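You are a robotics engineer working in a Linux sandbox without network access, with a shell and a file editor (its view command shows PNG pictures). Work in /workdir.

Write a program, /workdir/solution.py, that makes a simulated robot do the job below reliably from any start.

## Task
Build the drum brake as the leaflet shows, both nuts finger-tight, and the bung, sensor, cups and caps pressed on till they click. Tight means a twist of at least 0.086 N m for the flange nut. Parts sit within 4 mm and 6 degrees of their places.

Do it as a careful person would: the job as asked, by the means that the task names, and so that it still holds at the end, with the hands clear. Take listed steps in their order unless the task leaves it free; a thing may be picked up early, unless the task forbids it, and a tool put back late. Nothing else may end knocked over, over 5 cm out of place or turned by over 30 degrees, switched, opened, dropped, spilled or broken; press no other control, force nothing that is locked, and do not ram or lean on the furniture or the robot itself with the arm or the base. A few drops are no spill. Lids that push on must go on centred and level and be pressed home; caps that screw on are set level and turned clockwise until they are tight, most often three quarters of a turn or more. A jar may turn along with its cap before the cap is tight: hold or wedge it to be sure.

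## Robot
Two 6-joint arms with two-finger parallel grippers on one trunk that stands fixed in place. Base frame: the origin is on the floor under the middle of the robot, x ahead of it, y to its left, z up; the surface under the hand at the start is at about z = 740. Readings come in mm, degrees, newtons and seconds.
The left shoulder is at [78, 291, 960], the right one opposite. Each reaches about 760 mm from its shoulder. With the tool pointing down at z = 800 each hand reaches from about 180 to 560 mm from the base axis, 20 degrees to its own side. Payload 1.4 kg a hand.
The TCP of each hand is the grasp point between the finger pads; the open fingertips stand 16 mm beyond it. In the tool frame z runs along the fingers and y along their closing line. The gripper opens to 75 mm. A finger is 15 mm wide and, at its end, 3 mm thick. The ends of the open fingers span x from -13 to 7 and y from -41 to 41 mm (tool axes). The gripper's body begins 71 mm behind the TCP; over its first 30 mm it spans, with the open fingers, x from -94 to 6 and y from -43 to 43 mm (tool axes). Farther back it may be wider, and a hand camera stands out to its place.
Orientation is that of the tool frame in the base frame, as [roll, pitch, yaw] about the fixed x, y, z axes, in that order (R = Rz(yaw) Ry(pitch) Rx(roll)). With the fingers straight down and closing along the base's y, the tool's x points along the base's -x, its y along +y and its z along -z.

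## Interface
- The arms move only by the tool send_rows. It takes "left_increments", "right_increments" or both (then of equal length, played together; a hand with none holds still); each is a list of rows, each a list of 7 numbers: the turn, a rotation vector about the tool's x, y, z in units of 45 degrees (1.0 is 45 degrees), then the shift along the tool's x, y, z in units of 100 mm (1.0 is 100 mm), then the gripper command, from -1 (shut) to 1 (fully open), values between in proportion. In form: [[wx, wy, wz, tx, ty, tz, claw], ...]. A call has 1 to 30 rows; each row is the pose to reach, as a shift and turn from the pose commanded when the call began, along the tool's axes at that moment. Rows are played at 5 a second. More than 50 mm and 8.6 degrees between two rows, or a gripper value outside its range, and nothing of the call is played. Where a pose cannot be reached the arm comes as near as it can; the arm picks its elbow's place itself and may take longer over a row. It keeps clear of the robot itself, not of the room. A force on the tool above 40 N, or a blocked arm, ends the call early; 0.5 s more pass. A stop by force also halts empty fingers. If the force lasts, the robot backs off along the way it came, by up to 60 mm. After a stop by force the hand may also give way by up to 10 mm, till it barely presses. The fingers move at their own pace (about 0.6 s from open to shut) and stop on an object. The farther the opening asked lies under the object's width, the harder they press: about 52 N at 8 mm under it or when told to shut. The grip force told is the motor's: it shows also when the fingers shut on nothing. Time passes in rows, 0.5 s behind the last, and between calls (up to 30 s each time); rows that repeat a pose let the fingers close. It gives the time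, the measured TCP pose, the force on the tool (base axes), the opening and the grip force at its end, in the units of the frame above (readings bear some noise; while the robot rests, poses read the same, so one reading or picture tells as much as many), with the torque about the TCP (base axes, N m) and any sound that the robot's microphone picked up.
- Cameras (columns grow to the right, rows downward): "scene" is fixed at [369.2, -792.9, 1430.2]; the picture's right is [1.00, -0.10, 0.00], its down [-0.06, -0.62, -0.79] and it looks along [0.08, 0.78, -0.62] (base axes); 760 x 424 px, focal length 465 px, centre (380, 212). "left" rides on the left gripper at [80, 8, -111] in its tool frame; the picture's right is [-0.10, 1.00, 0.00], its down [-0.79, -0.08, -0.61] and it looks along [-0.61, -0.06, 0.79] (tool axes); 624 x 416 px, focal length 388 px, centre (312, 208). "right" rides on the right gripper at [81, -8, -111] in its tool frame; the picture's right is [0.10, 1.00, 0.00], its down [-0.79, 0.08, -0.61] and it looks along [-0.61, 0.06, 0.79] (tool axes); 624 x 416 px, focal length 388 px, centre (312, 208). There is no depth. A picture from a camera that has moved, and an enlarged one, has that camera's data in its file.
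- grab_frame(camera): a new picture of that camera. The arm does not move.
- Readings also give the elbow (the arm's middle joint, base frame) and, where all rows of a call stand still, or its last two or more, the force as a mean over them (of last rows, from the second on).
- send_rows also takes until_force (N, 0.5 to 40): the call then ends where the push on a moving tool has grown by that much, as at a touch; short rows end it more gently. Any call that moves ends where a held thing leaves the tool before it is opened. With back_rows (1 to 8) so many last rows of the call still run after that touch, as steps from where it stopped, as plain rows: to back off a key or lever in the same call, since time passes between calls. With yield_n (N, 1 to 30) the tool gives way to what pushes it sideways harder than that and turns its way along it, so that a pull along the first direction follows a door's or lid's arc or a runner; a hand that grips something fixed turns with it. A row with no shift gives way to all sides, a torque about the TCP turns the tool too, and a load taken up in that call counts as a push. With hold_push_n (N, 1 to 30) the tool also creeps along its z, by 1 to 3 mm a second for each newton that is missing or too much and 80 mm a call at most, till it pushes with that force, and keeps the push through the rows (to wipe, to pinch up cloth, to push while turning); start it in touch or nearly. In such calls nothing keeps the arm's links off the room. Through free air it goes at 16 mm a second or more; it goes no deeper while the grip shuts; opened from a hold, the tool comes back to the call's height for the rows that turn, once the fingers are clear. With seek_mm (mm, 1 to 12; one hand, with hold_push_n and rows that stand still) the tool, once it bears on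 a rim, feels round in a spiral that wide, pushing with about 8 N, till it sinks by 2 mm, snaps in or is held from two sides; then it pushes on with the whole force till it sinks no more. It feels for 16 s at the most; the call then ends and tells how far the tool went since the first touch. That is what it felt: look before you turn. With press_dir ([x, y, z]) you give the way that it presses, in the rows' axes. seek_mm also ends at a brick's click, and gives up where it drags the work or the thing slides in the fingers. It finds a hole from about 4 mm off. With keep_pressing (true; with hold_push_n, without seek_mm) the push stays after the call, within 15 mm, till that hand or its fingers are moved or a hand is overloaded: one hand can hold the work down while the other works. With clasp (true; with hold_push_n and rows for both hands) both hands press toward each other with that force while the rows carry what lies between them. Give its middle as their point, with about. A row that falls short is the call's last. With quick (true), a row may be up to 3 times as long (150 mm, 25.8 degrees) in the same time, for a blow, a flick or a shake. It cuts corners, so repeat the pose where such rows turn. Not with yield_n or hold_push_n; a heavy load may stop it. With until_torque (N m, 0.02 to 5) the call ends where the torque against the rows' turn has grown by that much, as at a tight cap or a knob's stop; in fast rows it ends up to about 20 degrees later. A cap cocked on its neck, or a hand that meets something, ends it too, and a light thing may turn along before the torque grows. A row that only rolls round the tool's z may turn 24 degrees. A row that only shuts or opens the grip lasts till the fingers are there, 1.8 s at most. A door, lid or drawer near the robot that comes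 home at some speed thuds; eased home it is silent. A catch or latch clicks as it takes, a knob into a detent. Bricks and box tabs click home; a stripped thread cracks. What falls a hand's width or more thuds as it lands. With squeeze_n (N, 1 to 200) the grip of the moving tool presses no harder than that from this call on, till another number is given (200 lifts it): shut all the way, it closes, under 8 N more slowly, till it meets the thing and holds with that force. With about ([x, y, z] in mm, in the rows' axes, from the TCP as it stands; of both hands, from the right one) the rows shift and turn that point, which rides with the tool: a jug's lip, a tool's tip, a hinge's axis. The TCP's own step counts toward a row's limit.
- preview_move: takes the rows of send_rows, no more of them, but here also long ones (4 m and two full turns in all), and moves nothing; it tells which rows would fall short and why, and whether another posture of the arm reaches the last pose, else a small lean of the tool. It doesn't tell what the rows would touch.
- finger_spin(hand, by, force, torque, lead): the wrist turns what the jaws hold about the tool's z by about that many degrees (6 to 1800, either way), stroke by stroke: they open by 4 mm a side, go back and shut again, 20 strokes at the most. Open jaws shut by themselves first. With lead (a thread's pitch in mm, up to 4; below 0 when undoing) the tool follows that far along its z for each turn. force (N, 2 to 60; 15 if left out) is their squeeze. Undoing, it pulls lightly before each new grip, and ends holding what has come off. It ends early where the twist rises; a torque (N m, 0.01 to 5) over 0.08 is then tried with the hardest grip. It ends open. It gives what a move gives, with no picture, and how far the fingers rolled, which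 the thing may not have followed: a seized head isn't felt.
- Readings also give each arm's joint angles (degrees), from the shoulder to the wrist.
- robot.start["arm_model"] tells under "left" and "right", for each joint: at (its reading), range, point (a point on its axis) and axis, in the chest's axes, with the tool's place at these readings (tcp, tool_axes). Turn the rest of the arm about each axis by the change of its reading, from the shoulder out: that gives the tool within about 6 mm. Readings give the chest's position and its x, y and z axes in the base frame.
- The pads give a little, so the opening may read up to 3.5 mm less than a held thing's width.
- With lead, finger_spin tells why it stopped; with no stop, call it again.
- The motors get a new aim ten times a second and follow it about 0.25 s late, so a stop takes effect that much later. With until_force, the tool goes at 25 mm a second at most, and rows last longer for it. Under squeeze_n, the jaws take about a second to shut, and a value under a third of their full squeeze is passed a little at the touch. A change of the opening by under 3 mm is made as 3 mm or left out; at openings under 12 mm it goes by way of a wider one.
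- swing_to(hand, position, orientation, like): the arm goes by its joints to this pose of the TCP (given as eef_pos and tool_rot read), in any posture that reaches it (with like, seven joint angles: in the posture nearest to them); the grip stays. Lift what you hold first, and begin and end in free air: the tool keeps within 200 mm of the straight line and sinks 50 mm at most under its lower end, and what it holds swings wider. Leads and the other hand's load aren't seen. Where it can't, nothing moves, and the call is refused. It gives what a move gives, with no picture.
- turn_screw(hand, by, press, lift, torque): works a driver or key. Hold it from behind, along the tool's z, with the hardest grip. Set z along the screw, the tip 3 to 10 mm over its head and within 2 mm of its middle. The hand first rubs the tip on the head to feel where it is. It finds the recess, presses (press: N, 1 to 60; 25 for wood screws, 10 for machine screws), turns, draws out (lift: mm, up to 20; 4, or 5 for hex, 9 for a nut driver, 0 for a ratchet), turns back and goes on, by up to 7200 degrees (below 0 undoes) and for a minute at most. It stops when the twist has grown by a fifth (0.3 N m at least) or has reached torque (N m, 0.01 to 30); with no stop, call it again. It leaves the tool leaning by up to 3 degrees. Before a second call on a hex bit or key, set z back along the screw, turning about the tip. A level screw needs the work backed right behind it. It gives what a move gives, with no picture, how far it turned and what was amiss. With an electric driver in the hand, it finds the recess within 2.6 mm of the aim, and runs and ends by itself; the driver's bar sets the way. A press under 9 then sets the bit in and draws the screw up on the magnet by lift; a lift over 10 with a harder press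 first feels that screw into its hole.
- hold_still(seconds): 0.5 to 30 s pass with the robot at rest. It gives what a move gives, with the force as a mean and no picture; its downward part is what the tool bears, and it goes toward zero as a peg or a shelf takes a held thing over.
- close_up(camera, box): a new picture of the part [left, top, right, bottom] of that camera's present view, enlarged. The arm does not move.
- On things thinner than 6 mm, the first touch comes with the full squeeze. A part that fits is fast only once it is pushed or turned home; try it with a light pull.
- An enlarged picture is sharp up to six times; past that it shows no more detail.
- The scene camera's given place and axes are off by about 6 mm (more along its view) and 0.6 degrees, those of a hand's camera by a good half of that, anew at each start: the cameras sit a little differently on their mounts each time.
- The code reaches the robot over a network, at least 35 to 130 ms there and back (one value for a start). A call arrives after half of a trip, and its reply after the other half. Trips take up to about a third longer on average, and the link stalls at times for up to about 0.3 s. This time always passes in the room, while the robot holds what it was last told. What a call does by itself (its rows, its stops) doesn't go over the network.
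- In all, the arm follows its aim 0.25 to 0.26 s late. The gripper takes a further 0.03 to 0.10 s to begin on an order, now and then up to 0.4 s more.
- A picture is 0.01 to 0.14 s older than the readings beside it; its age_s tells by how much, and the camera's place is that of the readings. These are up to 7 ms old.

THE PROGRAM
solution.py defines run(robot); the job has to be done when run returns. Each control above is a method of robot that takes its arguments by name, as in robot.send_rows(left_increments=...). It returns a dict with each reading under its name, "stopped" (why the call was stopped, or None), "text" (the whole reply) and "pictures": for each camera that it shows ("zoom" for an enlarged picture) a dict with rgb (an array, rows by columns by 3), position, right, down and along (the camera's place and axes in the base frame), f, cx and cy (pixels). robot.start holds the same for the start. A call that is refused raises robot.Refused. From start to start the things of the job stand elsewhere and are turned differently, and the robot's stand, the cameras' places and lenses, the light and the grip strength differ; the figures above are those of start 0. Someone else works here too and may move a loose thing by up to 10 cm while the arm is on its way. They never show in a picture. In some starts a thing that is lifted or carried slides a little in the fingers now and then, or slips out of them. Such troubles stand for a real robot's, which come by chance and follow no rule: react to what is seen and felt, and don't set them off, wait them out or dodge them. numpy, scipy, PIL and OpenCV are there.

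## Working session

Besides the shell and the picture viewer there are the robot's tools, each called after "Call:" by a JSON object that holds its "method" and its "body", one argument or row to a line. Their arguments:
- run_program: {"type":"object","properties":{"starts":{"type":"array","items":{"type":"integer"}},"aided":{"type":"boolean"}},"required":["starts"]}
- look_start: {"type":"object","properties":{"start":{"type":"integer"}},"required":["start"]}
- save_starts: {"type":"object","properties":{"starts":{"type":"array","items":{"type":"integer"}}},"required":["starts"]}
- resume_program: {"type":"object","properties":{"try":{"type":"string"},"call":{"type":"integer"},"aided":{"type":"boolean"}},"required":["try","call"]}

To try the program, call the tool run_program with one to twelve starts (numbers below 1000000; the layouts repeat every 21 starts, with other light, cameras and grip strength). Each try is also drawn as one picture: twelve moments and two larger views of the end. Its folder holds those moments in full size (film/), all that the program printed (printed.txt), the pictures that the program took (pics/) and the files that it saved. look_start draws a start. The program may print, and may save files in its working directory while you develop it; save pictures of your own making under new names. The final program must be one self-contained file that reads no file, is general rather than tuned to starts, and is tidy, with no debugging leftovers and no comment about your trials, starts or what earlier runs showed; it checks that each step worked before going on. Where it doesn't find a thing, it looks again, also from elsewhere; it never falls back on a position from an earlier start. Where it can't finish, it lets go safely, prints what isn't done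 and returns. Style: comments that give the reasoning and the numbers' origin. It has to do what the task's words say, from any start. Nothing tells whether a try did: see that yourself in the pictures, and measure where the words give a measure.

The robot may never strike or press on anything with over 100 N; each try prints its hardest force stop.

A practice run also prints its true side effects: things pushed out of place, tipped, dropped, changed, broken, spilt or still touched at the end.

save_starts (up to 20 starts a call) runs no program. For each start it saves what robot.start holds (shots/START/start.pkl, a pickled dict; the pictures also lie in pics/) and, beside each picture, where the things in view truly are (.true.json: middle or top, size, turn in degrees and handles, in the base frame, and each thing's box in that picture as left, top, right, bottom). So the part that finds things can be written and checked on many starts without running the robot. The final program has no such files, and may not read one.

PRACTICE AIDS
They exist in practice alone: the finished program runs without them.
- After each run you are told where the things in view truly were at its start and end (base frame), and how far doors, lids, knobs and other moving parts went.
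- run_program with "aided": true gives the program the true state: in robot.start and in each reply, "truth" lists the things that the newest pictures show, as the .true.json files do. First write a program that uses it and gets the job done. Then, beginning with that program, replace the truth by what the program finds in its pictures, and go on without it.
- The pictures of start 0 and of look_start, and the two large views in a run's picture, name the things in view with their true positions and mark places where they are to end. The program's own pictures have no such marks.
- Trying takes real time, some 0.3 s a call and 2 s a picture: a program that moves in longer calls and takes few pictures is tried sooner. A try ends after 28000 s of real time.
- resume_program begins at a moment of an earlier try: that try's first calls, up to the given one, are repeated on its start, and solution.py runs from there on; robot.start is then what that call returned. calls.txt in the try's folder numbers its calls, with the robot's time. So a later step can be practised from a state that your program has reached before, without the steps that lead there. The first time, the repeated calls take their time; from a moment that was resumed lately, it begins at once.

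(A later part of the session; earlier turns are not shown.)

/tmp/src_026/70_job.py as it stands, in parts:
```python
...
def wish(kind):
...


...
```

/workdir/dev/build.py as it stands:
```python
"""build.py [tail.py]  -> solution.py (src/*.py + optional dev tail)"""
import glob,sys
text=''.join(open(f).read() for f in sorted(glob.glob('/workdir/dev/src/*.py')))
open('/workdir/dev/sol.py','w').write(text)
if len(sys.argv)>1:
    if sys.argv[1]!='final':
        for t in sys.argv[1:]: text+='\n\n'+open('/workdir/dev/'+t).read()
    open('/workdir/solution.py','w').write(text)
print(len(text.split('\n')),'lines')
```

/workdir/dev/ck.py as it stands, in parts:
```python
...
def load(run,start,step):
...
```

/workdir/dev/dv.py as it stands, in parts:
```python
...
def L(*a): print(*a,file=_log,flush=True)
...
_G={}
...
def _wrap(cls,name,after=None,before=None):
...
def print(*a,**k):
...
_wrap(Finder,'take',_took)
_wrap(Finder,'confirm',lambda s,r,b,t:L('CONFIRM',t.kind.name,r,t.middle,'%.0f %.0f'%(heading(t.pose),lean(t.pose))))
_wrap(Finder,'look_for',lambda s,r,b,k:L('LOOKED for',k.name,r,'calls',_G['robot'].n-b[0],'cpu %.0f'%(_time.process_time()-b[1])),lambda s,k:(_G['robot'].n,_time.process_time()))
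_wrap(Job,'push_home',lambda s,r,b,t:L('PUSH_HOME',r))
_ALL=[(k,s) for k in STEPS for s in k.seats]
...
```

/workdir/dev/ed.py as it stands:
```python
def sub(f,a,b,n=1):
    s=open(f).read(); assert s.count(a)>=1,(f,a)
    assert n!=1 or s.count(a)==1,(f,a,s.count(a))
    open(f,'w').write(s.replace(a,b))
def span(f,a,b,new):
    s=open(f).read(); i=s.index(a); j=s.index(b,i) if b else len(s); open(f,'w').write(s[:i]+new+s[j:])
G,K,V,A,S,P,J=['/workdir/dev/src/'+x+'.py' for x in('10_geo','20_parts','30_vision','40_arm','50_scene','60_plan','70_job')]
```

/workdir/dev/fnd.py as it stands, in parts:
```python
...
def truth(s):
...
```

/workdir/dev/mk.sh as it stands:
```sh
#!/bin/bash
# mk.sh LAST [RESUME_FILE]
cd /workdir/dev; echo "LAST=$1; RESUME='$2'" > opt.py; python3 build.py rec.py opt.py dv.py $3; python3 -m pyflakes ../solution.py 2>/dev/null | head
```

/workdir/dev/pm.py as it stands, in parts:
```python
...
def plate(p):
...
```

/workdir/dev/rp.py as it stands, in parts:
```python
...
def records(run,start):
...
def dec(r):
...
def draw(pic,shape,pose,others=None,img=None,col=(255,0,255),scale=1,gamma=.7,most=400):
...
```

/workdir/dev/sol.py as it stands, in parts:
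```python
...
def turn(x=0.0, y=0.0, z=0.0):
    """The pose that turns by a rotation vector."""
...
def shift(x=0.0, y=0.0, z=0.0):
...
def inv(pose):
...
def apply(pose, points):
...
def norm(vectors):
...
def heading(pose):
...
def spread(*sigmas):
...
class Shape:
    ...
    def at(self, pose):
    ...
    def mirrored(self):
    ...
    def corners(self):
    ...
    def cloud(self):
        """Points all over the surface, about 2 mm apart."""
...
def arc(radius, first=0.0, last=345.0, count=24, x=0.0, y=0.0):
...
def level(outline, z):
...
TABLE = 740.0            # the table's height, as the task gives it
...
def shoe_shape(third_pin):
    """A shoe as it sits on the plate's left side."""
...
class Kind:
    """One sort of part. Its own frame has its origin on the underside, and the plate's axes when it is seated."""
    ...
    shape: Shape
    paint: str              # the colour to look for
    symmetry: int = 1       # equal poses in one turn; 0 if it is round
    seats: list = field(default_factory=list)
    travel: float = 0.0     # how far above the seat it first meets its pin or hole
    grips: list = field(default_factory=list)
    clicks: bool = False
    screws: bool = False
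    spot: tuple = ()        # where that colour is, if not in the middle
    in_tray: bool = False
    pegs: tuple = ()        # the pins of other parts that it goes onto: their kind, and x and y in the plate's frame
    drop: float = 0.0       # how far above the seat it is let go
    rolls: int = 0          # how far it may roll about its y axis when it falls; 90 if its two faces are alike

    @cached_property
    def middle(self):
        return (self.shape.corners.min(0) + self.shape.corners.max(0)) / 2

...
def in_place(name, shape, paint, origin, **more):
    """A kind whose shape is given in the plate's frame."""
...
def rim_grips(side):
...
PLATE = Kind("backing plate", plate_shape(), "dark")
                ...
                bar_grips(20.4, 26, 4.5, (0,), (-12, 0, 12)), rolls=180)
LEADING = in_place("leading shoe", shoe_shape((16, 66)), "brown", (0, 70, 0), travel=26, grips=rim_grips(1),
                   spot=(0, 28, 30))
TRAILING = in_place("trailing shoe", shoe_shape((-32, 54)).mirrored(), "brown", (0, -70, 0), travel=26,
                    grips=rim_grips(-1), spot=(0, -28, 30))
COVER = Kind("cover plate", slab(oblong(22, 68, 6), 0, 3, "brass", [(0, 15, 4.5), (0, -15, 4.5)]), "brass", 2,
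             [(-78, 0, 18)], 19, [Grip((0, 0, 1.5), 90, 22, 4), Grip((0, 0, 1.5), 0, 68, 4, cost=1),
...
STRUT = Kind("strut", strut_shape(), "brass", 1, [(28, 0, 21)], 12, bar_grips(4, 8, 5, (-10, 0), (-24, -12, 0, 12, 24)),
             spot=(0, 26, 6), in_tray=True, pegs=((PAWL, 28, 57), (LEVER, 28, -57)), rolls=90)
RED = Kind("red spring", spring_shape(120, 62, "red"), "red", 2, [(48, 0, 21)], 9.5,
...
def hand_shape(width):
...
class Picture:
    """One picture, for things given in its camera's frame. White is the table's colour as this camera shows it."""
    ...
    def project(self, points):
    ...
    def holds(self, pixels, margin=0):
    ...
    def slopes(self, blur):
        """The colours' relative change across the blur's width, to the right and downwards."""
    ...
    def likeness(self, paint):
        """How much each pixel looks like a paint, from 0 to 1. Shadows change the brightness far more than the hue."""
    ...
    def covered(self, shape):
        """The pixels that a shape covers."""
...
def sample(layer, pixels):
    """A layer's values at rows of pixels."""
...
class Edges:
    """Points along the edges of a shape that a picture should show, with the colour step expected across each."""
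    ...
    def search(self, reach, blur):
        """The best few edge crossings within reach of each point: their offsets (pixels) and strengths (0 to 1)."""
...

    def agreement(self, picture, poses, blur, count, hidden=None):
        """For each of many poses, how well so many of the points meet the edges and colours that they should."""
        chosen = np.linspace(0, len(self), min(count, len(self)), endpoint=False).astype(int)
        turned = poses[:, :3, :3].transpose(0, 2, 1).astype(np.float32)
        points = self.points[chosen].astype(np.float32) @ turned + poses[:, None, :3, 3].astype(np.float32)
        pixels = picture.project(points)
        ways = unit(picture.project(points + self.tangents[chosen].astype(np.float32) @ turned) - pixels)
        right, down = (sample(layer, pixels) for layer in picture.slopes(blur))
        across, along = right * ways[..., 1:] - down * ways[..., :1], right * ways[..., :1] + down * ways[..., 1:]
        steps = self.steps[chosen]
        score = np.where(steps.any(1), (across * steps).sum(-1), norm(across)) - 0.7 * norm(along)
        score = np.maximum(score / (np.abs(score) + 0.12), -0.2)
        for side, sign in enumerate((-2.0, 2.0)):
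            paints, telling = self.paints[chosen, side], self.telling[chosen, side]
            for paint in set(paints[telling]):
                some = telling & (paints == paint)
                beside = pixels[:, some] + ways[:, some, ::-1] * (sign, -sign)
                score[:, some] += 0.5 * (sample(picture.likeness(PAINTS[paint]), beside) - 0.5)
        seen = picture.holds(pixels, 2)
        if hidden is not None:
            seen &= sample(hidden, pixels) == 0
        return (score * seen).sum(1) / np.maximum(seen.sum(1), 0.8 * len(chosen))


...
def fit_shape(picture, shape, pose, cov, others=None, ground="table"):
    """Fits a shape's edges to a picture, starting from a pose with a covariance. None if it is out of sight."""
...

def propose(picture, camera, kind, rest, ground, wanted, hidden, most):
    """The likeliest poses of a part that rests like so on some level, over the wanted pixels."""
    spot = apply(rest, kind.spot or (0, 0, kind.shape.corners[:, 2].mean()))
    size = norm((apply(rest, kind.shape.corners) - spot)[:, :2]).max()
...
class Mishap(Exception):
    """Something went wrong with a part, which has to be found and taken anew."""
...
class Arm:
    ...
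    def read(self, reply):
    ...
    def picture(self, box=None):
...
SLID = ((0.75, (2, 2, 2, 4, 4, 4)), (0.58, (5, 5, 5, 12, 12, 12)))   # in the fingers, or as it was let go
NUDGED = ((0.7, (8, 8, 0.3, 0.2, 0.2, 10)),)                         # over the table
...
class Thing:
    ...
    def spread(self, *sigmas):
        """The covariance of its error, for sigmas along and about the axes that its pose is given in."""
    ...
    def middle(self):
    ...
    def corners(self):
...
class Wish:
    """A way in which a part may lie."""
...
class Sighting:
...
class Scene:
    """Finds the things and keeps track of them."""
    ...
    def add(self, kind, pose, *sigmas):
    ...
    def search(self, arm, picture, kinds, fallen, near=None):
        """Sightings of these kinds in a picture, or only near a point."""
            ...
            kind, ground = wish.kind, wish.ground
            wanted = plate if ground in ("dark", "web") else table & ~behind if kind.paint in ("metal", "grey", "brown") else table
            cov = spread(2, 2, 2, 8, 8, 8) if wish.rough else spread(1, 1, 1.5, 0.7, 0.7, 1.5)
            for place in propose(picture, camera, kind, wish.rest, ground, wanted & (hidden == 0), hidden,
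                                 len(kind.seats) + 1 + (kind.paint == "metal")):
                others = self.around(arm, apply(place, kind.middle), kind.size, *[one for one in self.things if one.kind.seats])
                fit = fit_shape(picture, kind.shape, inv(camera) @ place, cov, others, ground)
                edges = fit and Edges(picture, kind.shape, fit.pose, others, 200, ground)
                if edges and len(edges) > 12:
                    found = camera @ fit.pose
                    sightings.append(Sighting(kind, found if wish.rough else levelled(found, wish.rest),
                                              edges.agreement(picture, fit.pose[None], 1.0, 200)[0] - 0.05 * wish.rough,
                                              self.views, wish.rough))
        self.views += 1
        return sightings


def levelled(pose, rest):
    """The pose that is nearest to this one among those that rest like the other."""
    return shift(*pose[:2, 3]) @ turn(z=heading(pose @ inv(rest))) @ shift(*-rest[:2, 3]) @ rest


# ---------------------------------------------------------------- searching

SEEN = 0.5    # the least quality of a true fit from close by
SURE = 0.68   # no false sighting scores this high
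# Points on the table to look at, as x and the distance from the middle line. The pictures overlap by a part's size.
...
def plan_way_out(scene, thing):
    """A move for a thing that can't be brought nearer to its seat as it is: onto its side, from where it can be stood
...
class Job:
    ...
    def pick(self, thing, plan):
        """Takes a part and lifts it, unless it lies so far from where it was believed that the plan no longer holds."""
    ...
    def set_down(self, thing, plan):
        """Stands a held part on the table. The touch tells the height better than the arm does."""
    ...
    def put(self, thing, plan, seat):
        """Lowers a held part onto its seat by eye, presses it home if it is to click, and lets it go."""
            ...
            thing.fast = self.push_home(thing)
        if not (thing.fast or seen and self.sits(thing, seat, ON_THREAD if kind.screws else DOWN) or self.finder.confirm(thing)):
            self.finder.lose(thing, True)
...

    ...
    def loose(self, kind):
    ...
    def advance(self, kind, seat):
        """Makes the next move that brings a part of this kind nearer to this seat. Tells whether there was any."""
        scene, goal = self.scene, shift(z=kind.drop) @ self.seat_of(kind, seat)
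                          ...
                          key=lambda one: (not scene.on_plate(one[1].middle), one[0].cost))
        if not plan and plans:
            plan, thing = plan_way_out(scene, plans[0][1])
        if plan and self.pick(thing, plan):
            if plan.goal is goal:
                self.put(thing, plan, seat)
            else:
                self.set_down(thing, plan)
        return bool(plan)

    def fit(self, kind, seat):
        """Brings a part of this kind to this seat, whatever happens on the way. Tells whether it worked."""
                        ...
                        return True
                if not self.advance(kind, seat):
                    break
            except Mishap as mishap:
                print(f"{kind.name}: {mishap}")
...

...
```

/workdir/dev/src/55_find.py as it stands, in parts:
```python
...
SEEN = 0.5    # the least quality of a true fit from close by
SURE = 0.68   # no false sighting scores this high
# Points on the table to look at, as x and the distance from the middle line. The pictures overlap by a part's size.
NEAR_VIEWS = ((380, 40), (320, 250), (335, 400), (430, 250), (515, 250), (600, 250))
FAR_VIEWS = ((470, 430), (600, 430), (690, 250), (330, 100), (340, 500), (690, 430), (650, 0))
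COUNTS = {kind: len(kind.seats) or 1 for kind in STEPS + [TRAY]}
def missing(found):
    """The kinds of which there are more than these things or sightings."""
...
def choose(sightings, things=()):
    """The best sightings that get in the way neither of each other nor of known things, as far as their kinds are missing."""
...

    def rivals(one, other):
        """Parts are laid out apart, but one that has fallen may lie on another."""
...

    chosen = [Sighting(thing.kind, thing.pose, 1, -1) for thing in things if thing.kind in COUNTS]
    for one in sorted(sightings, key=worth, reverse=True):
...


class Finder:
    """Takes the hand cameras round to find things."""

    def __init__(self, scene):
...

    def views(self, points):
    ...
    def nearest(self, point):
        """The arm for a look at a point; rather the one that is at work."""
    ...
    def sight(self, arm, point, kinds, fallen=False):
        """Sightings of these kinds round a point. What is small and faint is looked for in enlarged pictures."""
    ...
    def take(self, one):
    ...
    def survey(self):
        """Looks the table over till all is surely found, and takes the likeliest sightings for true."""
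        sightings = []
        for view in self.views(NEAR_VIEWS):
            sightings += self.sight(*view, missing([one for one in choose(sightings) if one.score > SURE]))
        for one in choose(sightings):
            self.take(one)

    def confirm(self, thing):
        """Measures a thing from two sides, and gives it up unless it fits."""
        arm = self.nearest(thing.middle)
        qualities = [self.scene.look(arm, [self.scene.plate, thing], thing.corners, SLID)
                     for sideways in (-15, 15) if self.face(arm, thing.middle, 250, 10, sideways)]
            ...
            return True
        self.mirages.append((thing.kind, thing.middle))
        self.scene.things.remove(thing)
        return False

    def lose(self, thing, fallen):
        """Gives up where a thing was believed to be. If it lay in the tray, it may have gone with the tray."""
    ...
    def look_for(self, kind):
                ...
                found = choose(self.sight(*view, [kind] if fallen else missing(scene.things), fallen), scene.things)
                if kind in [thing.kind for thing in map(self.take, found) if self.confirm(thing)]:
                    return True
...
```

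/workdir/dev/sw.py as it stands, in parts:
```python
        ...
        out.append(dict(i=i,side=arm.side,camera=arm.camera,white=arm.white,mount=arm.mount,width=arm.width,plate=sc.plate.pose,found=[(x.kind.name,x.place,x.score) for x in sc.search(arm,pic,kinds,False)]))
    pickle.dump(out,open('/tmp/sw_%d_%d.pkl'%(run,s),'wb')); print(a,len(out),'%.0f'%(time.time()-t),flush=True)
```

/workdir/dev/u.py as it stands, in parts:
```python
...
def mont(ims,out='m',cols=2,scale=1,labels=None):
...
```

View /workdir/v/a.png

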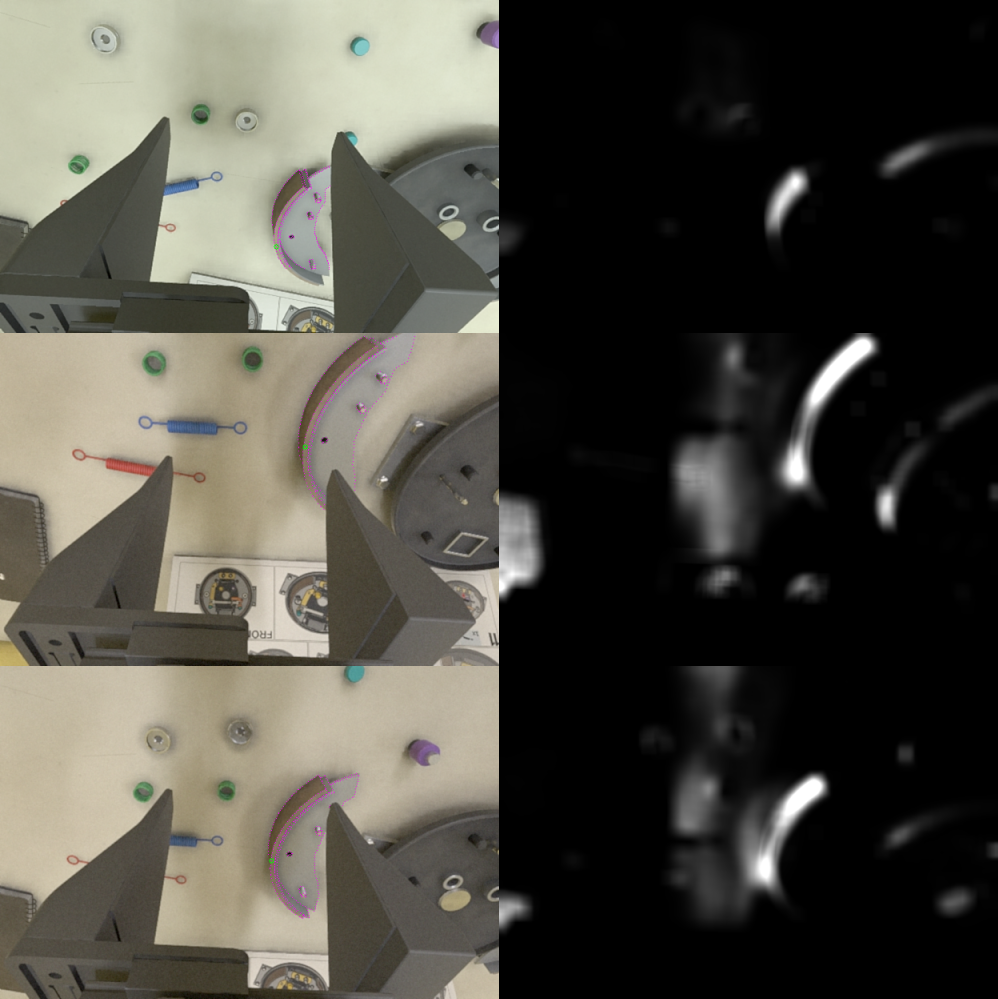

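```bash
cd /workdir/dev; python3 - <<'E'
from ed import *
F='/workdir/dev/src/55_find.py'
sub(K,'''shoe_shape((16, 66)), "brown", (0, 70, 0), travel=26, grips=rim_grips(1),
                   spot=(0, 28, 30))''','''shoe_shape((16, 66)), "web", (0, 70, 0), travel=26, grips=rim_grips(1),
                   spot=(-8, 0, 18))''')
sub(K,'''.mirrored(), "brown", (0, -70, 0), travel=26,
                    grips=rim_grips(-1), spot=(0, -28, 30))''','''.mirrored(), "web", (0, -70, 0), travel=26,
                    grips=rim_grips(-1), spot=(-8, 0, 18))''')
sub(S,'("metal", "grey", "brown")','("metal", "grey", "web")')
sub(V,'''    def agreement(self, picture, poses''','''    def alignment(self):
        """From -1 to 1, how well the picture's slopes run across the edges, however faint they are."""
        right, down = (sample(layer, self.pixels[None])[0] for layer in self.picture.slopes(1.0))
        x, y = self.normals.T[..., None]
        across, along = norm(right * x + down * y) ** 2, norm(right * y - down * x) ** 2
        return ((across - along) / (across + along + 0.03 ** 2)).mean()

    def agreement(self, picture, poses''')
sub(S,'''                edges = fit and Edges(picture, kind.shape, fit.pose, others, 200, ground)
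                if edges and len(edges) > 12:
                    found = camera @ fit.pose
                    sightings.append(Sighting(kind, found if wish.rough else levelled(found, wish.rest),
                                              edges.agreement(picture, fit.pose[None], 1.0, 200)[0] - 0.05 * wish.rough,
                                              self.views, wish.rough))
        self.views += 1
        return sightings
''','''                if fit:
                    found = camera @ fit.pose
                    sightings.append(Sighting(kind, found if wish.rough else levelled(found, wish.rest),
                                              judge(picture, wish, fit.pose, others, hidden), self.views, wish.rough))
        self.views += 1
        return sightings


def judge(picture, wish, pose, others, hidden):
    """The score of a sighting. A scrap of an outline tells little, and bare metal has next to nothing but its outline."""
    edges = Edges(picture, wish.kind.shape, pose, others, 200, wish.ground)
    pixels = picture.project(apply(pose, wish.kind.shape.cloud[::3]))
    share = (picture.holds(pixels) & (sample(hidden, pixels[None])[0] == 0)).mean()
    if len(edges) < 12 or wish.kind.paint == "metal" and share * edges.alignment() < 0.4:
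        return 0.0
    return edges.agreement(picture, pose[None], 1.0, 200)[0] * min(share / 0.6, 1) - 0.05 * wish.rough
''')
sub(F,'''        sightings = []
        for view in self.views(NEAR_VIEWS):
            sightings += self.sight(*view, missing([one for one in choose(sightings) if one.score > SURE]))
        for one in choose(sightings):
''','''        sightings, seen_again = [], []

        def unsure():
            return missing([one for one in choose(sightings) if one.score > SURE])

        for view in self.views(NEAR_VIEWS):
            sightings += self.sight(*view, unsure())
        for one in sorted(choose(sightings), key=lambda one: -one.middle[1]):
            if one.score < LIKELY and all(norm(one.middle - point) > 60 for point in seen_again):
                seen_again.append(one.middle)
                sightings += self.sight(self.nearest(one.middle), one.middle, unsure())
        for one in choose(sightings):
''')
sub(F,'''SURE = 0.68   # no false sighting scores this high
''','''SURE = 0.68   # no false sighting scores this high
LIKELY = 0.6  # a sighting that scores less gets a picture of its own
''')
E
python3 build.py; python3 - <<'E'
s=open('sw.py').read()
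s=s.replace("    pickle.dump(out","""    import fnd; T=fnd.truth(s); C=[Sighting(K[n],p,x,o['i']) for o in out for n,p,x in o['found']]; ch=choose(C); line=''
    for x in ch:
        d=[norm((x.middle-c)[:2]) for k,c in T if k==x.kind.name]; tag='' if d and min(d)<22 else '?' if len(d)<COUNTS[x.kind] else '!(%d,%d,%d)'%(*x.middle[:2],heading(x.place))
        if '!' in tag or x.score<.62: line+=' | %s %.2f%s'%(x.kind.name[:6],x.score,tag)
    print(s,line,'MISSING',[k.name for k in missing(ch)])
    pickle.dump(out""")
open('sw.py','w').write(s)
E
rm /tmp/srch_*; (timeout 570 python3 sw.py 34:13 34:18 34:14 34:15 34:16 34:19 30:0 30:5 > /tmp/b.txt 2>&1 &); timeout 570 python3 sw.py 31:1 31:2 31:3 31:4 31:10 31:17 30:9 ; cat /tmp/b.txt
```

```text
2044 lines
1  | strut 0.56 | tray 0.57? | handbr 0.61 | spring 0.58 MISSING []
31:1 36 63
2  | sensor 0.58? | tray 0.54? | handbr 0.56 | strut 0.51 MISSING []
31:2 20 44
3  | red sp 0.61 | flange 0.56? | traili 0.55 | spring 0.58 | tray 0.55? | blue s 0.50 | strut 0.49 | leadin 0.44 MISSING []
31:3 36 77
4  | cover  0.57 | handbr 0.56 | tray 0.48? | strut 0.41 MISSING []
31:4 36 72
10  | leadin 0.54 | tray 0.54? | spring 0.55 | sensor 0.48? | strut 0.47 MISSING []
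31:10 36 81
17  | tray 0.49? | strut 0.50 MISSING []
31:17 26 67
9  | tray 0.59? | handbr 0.59 MISSING ['strut']
30:9 22 56
13  | tray 0.56? | handbr 0.58 | strut 0.46 MISSING []
34:13 20 48
18  | spring 0.59 | traili 0.57 | pawl 0.58 | handbr 0.58 | spring 0.55 | strut 0.46 | tray 0.52? MISSING ['leading shoe']
34:18 36 67
14  | tray 0.61? | strut 0.60 | cover  0.59 MISSING []
34:14 26 63
15  | strut 0.58 | tray 0.56? MISSING []
34:15 32 68
16  | blue s 0.79!(575,-334,168) | red sp 0.77!(742,-271,151) | wheel  0.58 | handbr 0.61 | strut 0.53 | cover  0.53 | tray 0.48? MISSING []
34:16 22 61
19  | traili 0.61 | tray 0.43? MISSING ['flange nut']
34:19 20 60
0  | sensor 0.60? | tray 0.53? | handbr 0.53 | strut 0.48 MISSING []
30:0 22 55
```

```bash
cd /workdir/dev; cat > t.py <<'E'
from ds import *
import sol
ims=[]
for run,s,yaw in ((34,18,-2),(31,3,None),(31,10,None)):
    O=pickle.load(open('/tmp/sw_%d_%d.pkl'%(run,s),'rb')); R=records(run,s); k=LEADING
    c=next(t[1] for t in fnd.truth(s) if t[0]=='leading shoe')
    import json
    yaw=next(t['yaw'] if 'yaw' in t else t['turn'] for t in json.load(open('/workdir/shots/%d/pics/000_scene.true.json'%s)) if t['name']=='leading brake shoe')+90
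    for o in O:
        if R[o['i']][0]!='grab_frame' or o['side']!='left': continue
        pic=Picture(next(iter(dec(R[o['i']][2])['pictures'].values())),o['white']); hand=hand_shape(round(o['width'],1)).at(inv(o['mount'])); cam=o['camera']
        p=shift(c[0]-8,c[1]-5,TABLE)@turn(z=yaw)@shift(-k.middle[0],-k.middle[1])
        f=fit_shape(pic,k.shape,inv(cam)@p,spread(10,10,3,1,1,6),hand)
        if not f or f.length<400: continue
        hidden=cv2.dilate(pic.covered(hand),np.ones((5,5),np.uint8))
        colour=pic.likeness('web')*(1-pic.likeness('table'))*(hidden==0); colour=cv2.blur(colour,(19,19))
        spot=pic.project(apply(f.pose,k.spot)).astype(int)
        if not pic.holds(spot): continue
        print(s,o['i'],'q %.2f'%f.quality,'score %.2f'%judge(pic,Wish(k,None,'table'),f.pose,hand,hidden),[round(x,2) for n,p,x in o['found'] if n==k.name],' colour at spot %.2f'%colour[spot[1],spot[0]],'rank',(colour[::3,::3]>colour[spot[1],spot[0]]).sum(),pic.rgb[spot[1],spot[0]],o['white'])
        im=draw(pic,k.shape,f.pose,hand,most=900); cv2.circle(im,tuple(spot),3,(0,255,0)); ims+=[im,np.dstack([(np.clip(colour,0,1)*255).astype(np.uint8)]*3)]
u.mont(ims[:16],'a',4,.5)
E
python3 t.py
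```

```text
Traceback (most recent call last):
  File "/workdir/dev/t.py", line 8, in <module>
    yaw=next(t['yaw'] if 'yaw' in t else t['turn'] for t in json.load(open('/workdir/shots/%d/pics/000_scene.true.json'%s)) if t['name']=='leading brake shoe')+90
        ~~~~^^^^^^^^^^^^^^^^^^^^^^^^^^^^^^^^^^^^^^^^^^^^^^^^^^^^^^^^^^^^^^^^^^^^^^^^^^^^^^^^^^^^^^^^^^^^^^^^^^^^^^^^^^^^^^^^^^^^^^^^^^^^^^^^^^^^^^^^^^^^^^^^^^^
  File "/workdir/dev/t.py", line 8, in <genexpr>
    yaw=next(t['yaw'] if 'yaw' in t else t['turn'] for t in json.load(open('/workdir/shots/%d/pics/000_scene.true.json'%s)) if t['name']=='leading brake shoe')+90
                                                                                                                               ~^^^^^^^^
TypeError: string indices must be integers, not 'str'
```

View /workdir/v/a.png

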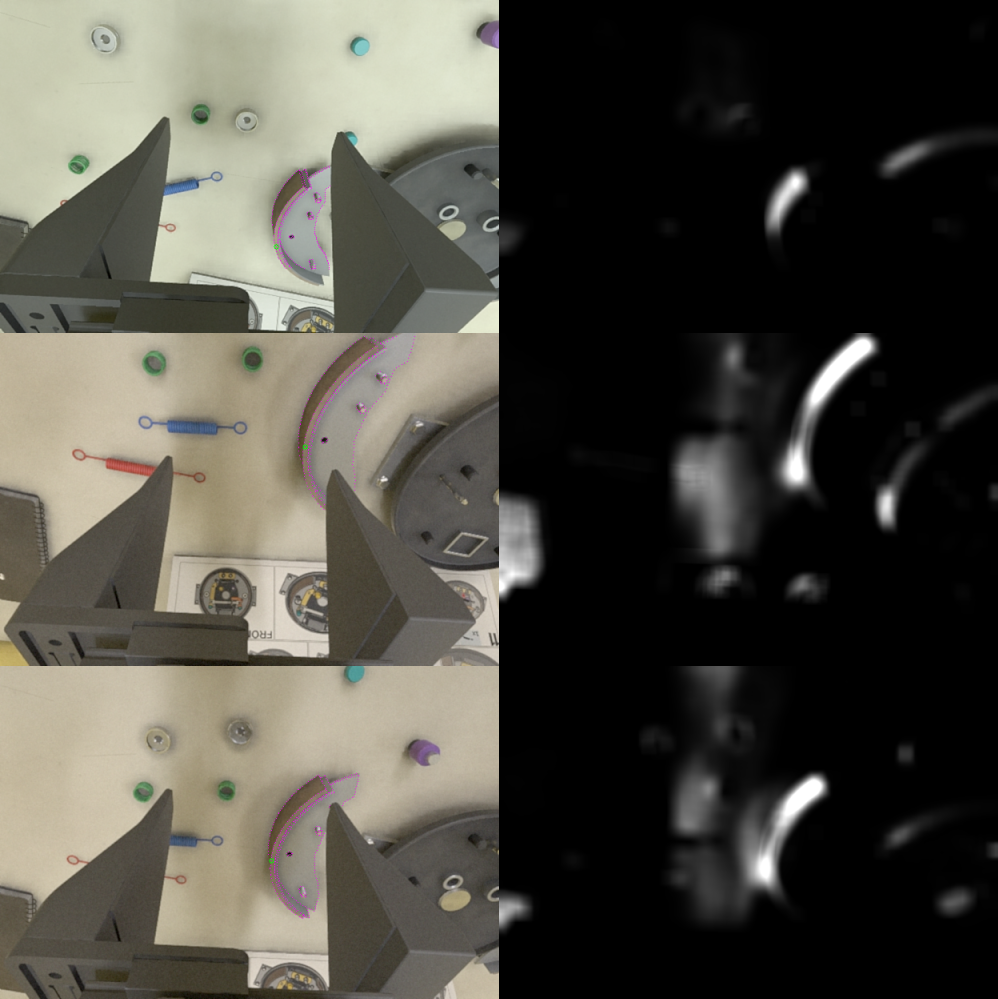

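```bash
cd /workdir/dev; python3 - <<'E'
s=open('t.py').read()
s=s.replace("json.load(open('/workdir/shots/%d/pics/000_scene.true.json'%s))","json.load(open('/workdir/shots/%d/pics/000_scene.true.json'%s))['things']").replace("u.mont(ims[:16],'a',4,.5)","u.mont(ims[:12],'a',4,.5)")
open('t.py','w').write(s)
E
python3 t.py
```

```text
18 41 q 0.73 score 0.31 [np.float64(0.18), np.float64(0.16)]  colour at spot 0.03 rank 6994 [133 129 111] [188. 183. 159.]
18 45 q 0.69 score 0.17 [np.float64(0.13)]  colour at spot 0.00 rank 21228 [142 142 129] [188. 183. 159.]
18 53 q 0.67 score 0.43 [np.float64(0.06)]  colour at spot 0.20 rank 1551 [140 140 126] [188. 183. 159.]
18 57 q 0.74 score 0.51 [np.float64(0.26), np.float64(0.2)]  colour at spot 0.18 rank 3163 [148 147 132] [188. 183. 159.]
18 61 q 0.77 score 0.54 [np.float64(0.34), np.float64(0.21)]  colour at spot 0.16 rank 4208 [137 138 124] [188. 183. 159.]
3 41 q 0.64 score 0.25 [np.float64(0.07), np.float64(0.18)]  colour at spot 0.11 rank 2446 [139 137 115] [209. 200. 167.]
3 53 q 0.74 score 0.51 [np.float64(0.41), np.float64(0.26)]  colour at spot 0.25 rank 1097 [139 138 119] [209. 200. 167.]
3 57 q 0.77 score 0.59 [np.float64(0.31), np.float64(0.21)]  colour at spot 0.26 rank 1369 [136 133 116] [209. 200. 167.]
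3 61 q 0.77 score 0.54 [np.float64(0.42), np.float64(0.44)]  colour at spot 0.37 rank 1032 [155 151 134] [209. 200. 167.]
10 45 q 0.72 score 0.26 [np.float64(0.15), np.float64(0.09)]  colour at spot 0.00 rank 20799 [139 135 115] [185. 175. 145.]
10 49 q 0.74 score 0.48 [np.float64(0.3), np.float64(0.38)]  colour at spot 0.08 rank 1105 [135 131 110] [185. 175. 145.]
10 53 q 0.76 score 0.56 [np.float64(0.42), np.float64(0.29)]  colour at spot 0.26 rank 927 [149 144 126] [185. 175. 145.]
10 57 q 0.79 score 0.67 [np.float64(0.54), np.float64(0.49)]  colour at spot 0.58 rank 634 [151 148 131] [185. 175. 145.]
```

```bash
cd /workdir/dev; python3 - <<'E'
from ed import *
span(K,'LEADING = in_place(','COVER = Kind(','''LEADING = in_place("leading shoe", shoe_shape((16, 66)), "brown", (0, 70, 0), travel=26, grips=rim_grips(1),
                   spots=level(arc(98, 55, 125, 3, y=-70), 26))
TRAILING = in_place("trailing shoe", shoe_shape((-32, 54)).mirrored(), "brown", (0, -70, 0), travel=26,
                    grips=rim_grips(-1), spots=level(arc(98, -55, -125, 3, y=70), 26))
''')
sub(K,"    spot: tuple = ()        # where that colour is, if not in the middle\n","    spots: tuple = (None,)  # where that colour may show, if not in the middle\n")
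sub(K,"spot=(0, 26, 6)","spots=((0, 26, 6),)")
sub(S,'("metal", "grey", "web")','("metal", "grey", "brown")')
sub(V,'''def propose(picture, camera, kind, rest, ground, wanted, hidden, most):
    """The likeliest poses of a part that rests like so on some level, over the wanted pixels."""
    spot = apply(rest, kind.spot or (0, 0, kind.shape.corners[:, 2].mean()))''','''def propose(picture, camera, kind, rest, ground, wanted, hidden, most, spot=None):
    """The likeliest poses of a part that rests like so on some level, with a spot of it over the wanted pixels."""
    spot = apply(rest, (0, 0, kind.shape.corners[:, 2].mean()) if spot is None else spot)''')
sub(S,'''            for place in propose(picture, camera, kind, wish.rest, ground, wanted & (hidden == 0), hidden,
                                 len(kind.seats) + 1 + (kind.paint == "metal")):
''','''            most = len(kind.seats) + (len(kind.spots) == 1) + (kind.paint == "metal")
            for place in [place for spot in kind.spots for place in
                          propose(picture, camera, kind, wish.rest, ground, wanted & (hidden == 0), hidden, most, spot)]:
''')
E
python3 build.py; cat > t.py <<'E'
from ds import *
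import sys
for a in sys.argv[1:]:
    run,s=map(int,a.split(':')); O=pickle.load(open('/tmp/sw_%d_%d.pkl'%(run,s),'rb')); R=records(run,s); T=fnd.truth(s); C=[]
    class Rb: start=dec(R[0][2])
    sc=Scene(Rb); sc.plate=sc.add(PLATE,O[0]['plate'],*[1]*6); t=time.time()
    for o in O:
        if R[o['i']][0]!='grab_frame': continue
        pic=Picture(next(iter(dec(R[o['i']][2])['pictures'].values())),o['white']); sc.plate.pose=o['plate']
        class A: camera=o['camera']; hand=staticmethod(lambda:hand_shape(round(o['width'],1)).at(inv(o['mount'])))
        C+=sc.search(A,pic,[LEADING,TRAILING,STRUT],False)
    line=''
    for x in choose(C):
        d=[norm((x.middle-c)[:2]) for k,c in T if k==x.kind.name]
        line+=' | %s %.2f d%.0f yaw %.0f'%(x.kind.name[:6],x.score,min(d),heading(x.place))+' rival %.2f'%max([y.score for y in C if y.kind is not x.kind and norm(y.middle-x.middle)<50]+[0])
    print(s,'%.0fs'%(time.time()-t),line,flush=True)
E
(timeout 570 python3 t.py 34:13 34:18 34:14 34:15 34:16 34:19 30:0  > /tmp/b.txt 2>&1 &); timeout 570 python3 t.py 31:1 31:2 31:3 31:4 31:10 31:17 30:9 ; sleep 10; cat /tmp/b.txt
```

```text
2045 lines
1 52s  | leadin 0.81 d5 yaw 6 rival 0.64 | traili 0.71 d6 yaw -16 rival 0.62 | strut 0.56 d9 yaw -1 rival 0.00
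2 53s  | leadin 0.75 d9 yaw -19 rival 0.64 | traili 0.68 d3 yaw -28 rival 0.60 | strut 0.51 d13 yaw 20 rival 0.00
3 58s  | leadin 0.58 d14 yaw -33 rival 0.49 | traili 0.52 d9 yaw 14 rival 0.49 | strut 0.49 d15 yaw 3 rival 0.00
4 49s  | traili 0.70 d9 yaw 15 rival 0.58 | leadin 0.67 d8 yaw -23 rival 0.54 | strut 0.41 d12 yaw 28 rival 0.00
10 52s  | traili 0.64 d11 yaw -5 rival 0.61 | leadin 0.58 d20 yaw -5 rival 0.56 | strut 0.47 d15 yaw 20 rival 0.00
17 52s  | traili 0.73 d12 yaw 3 rival 0.54 | leadin 0.65 d14 yaw -19 rival 0.68 | strut 0.50 d14 yaw -0 rival 0.00
9 42s  | leadin 0.80 d10 yaw 9 rival 0.63 | traili 0.70 d7 yaw 4 rival 0.53
13 54s  | leadin 0.74 d7 yaw -4 rival 0.66 | traili 0.61 d5 yaw 29 rival 0.46 | strut 0.46 d12 yaw 6 rival 0.00
18 56s  | leadin 0.57 d7 yaw -2 rival 0.44 | traili 0.52 d10 yaw 14 rival 0.49 | strut 0.46 d8 yaw 10 rival 0.00
14 55s  | leadin 0.75 d10 yaw -27 rival 0.62 | traili 0.71 d12 yaw 6 rival 0.53 | strut 0.60 d9 yaw 12 rival 0.00
15 50s  | leadin 0.80 d13 yaw -6 rival 0.60 | traili 0.70 d10 yaw 12 rival 0.58 | strut 0.58 d16 yaw -25 rival 0.00
16 50s  | traili 0.71 d17 yaw 16 rival 0.61 | leadin 0.66 d15 yaw -18 rival 0.62 | strut 0.53 d13 yaw -11 rival 0.00
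19 49s  | leadin 0.73 d3 yaw 6 rival 0.68 | strut 0.69 d5 yaw -25 rival 0.00 | traili 0.61 d4 yaw -3 rival 0.56
0 43s  | leadin 0.74 d12 yaw -11 rival 0.60 | traili 0.73 d11 yaw -5 rival 0.59 | strut 0.48 d13 yaw 5 rival 0.00
```

```bash
cd /workdir/dev; python3 - <<'E'
from ed import *
F='/workdir/dev/src/55_find.py'
span(F,"    chosen = [Sighting(thing.kind","\n\nclass Finder",'''    def in_turn(ranked):
        chosen = [Sighting(thing.kind, thing.pose, 1, -1) for thing in things if thing.kind in COUNTS]
        for one in ranked:
            if one.kind in missing(chosen) and not any(rivals(one, other) for other in chosen):
                chosen.append(one)
        return [one for one in chosen if one.view >= 0]

    ranked = sorted((one for one in sightings if one.score > 0.35), key=worth, reverse=True)
    best = in_turn(ranked)
    # Each shoe is nearly the other one turned round, so they are also tried the other way round.
    swapped = [in_turn([other for other in ranked if other.kind is not one.kind or not rivals(one, other)])
               for one in best if one.kind in (LEADING, TRAILING)]
    return max([best] + swapped, key=lambda chosen: sum(map(worth, chosen)))
''')
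sub(F,'''    def confirm(self, thing):
        """Measures a thing from two sides, and gives it up unless it fits."""''','''    def confirm(self, thing, maybe):
        """Measures a thing from two sides, and gives it up unless it fits."""''')
sub(F,"thing.corners, SLID)","thing.corners, maybe)")
sub(F,'''                if kind in [thing.kind for thing in map(self.take, found) if self.confirm(thing)]:''','''                if kind in [one.kind for one in found if self.confirm(self.take(one), SLID if one.rough else NUDGED)]:''')
sub(F,'''        self.mirages.append((thing.kind, thing.middle))
        self.scene.things.remove(thing)
        return False
''','''        self.mirages.append((thing.kind, thing.middle))
        self.scene.things.remove(thing)
        return False
''')
sub(J,"or self.finder.confirm(thing)):","or self.finder.confirm(thing, SLID)):")
sub(J,'''        """Makes the next move that brings a part of this kind nearer to this seat. Tells whether there was any."""''','''        """Makes the next move that brings a part of this kind nearer to this seat."""''')
sub(J,'''        if not plan and plans:
            plan, thing = plan_way_out(scene, plans[0][1])
        if plan and self.pick(thing, plan):
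            if plan.goal is goal:
                self.put(thing, plan, seat)
            else:
                self.set_down(thing, plan)
        return bool(plan)
''','''        if not plan:
            plan, thing = plan_way_out(scene, plans[0][1])
        if not plan:   # it may have been seen wrongly
            self.finder.mirages.append((kind, thing.middle))
            self.finder.lose(thing, True)
            raise Mishap("there is no way to take it")
        if self.pick(thing, plan):
            if plan.goal is goal:
                self.put(thing, plan, seat)
            else:
                self.set_down(thing, plan)
''')
sub(J,'''                if not self.advance(kind, seat):
                    break
''','''                if not self.loose(kind):
                    break
                self.advance(kind, seat)
''')
sub('dv.py',"lambda s,r,b,t:L('CONFIRM'","lambda s,r,b,t,m:L('CONFIRM'")
sub('dv.py',"_wrap(Job,'push_home'","_wrap(Arm,'seek',lambda s,r,b:L('PRINT seek',_G['last']))\n_wrap(Job,'push_home'")
E
./mk.sh 20; python3 chk.py | grep -v "unused local"
```

```text
2169 lines
unused def __len__
unused def __add__
unused def __radd__
```

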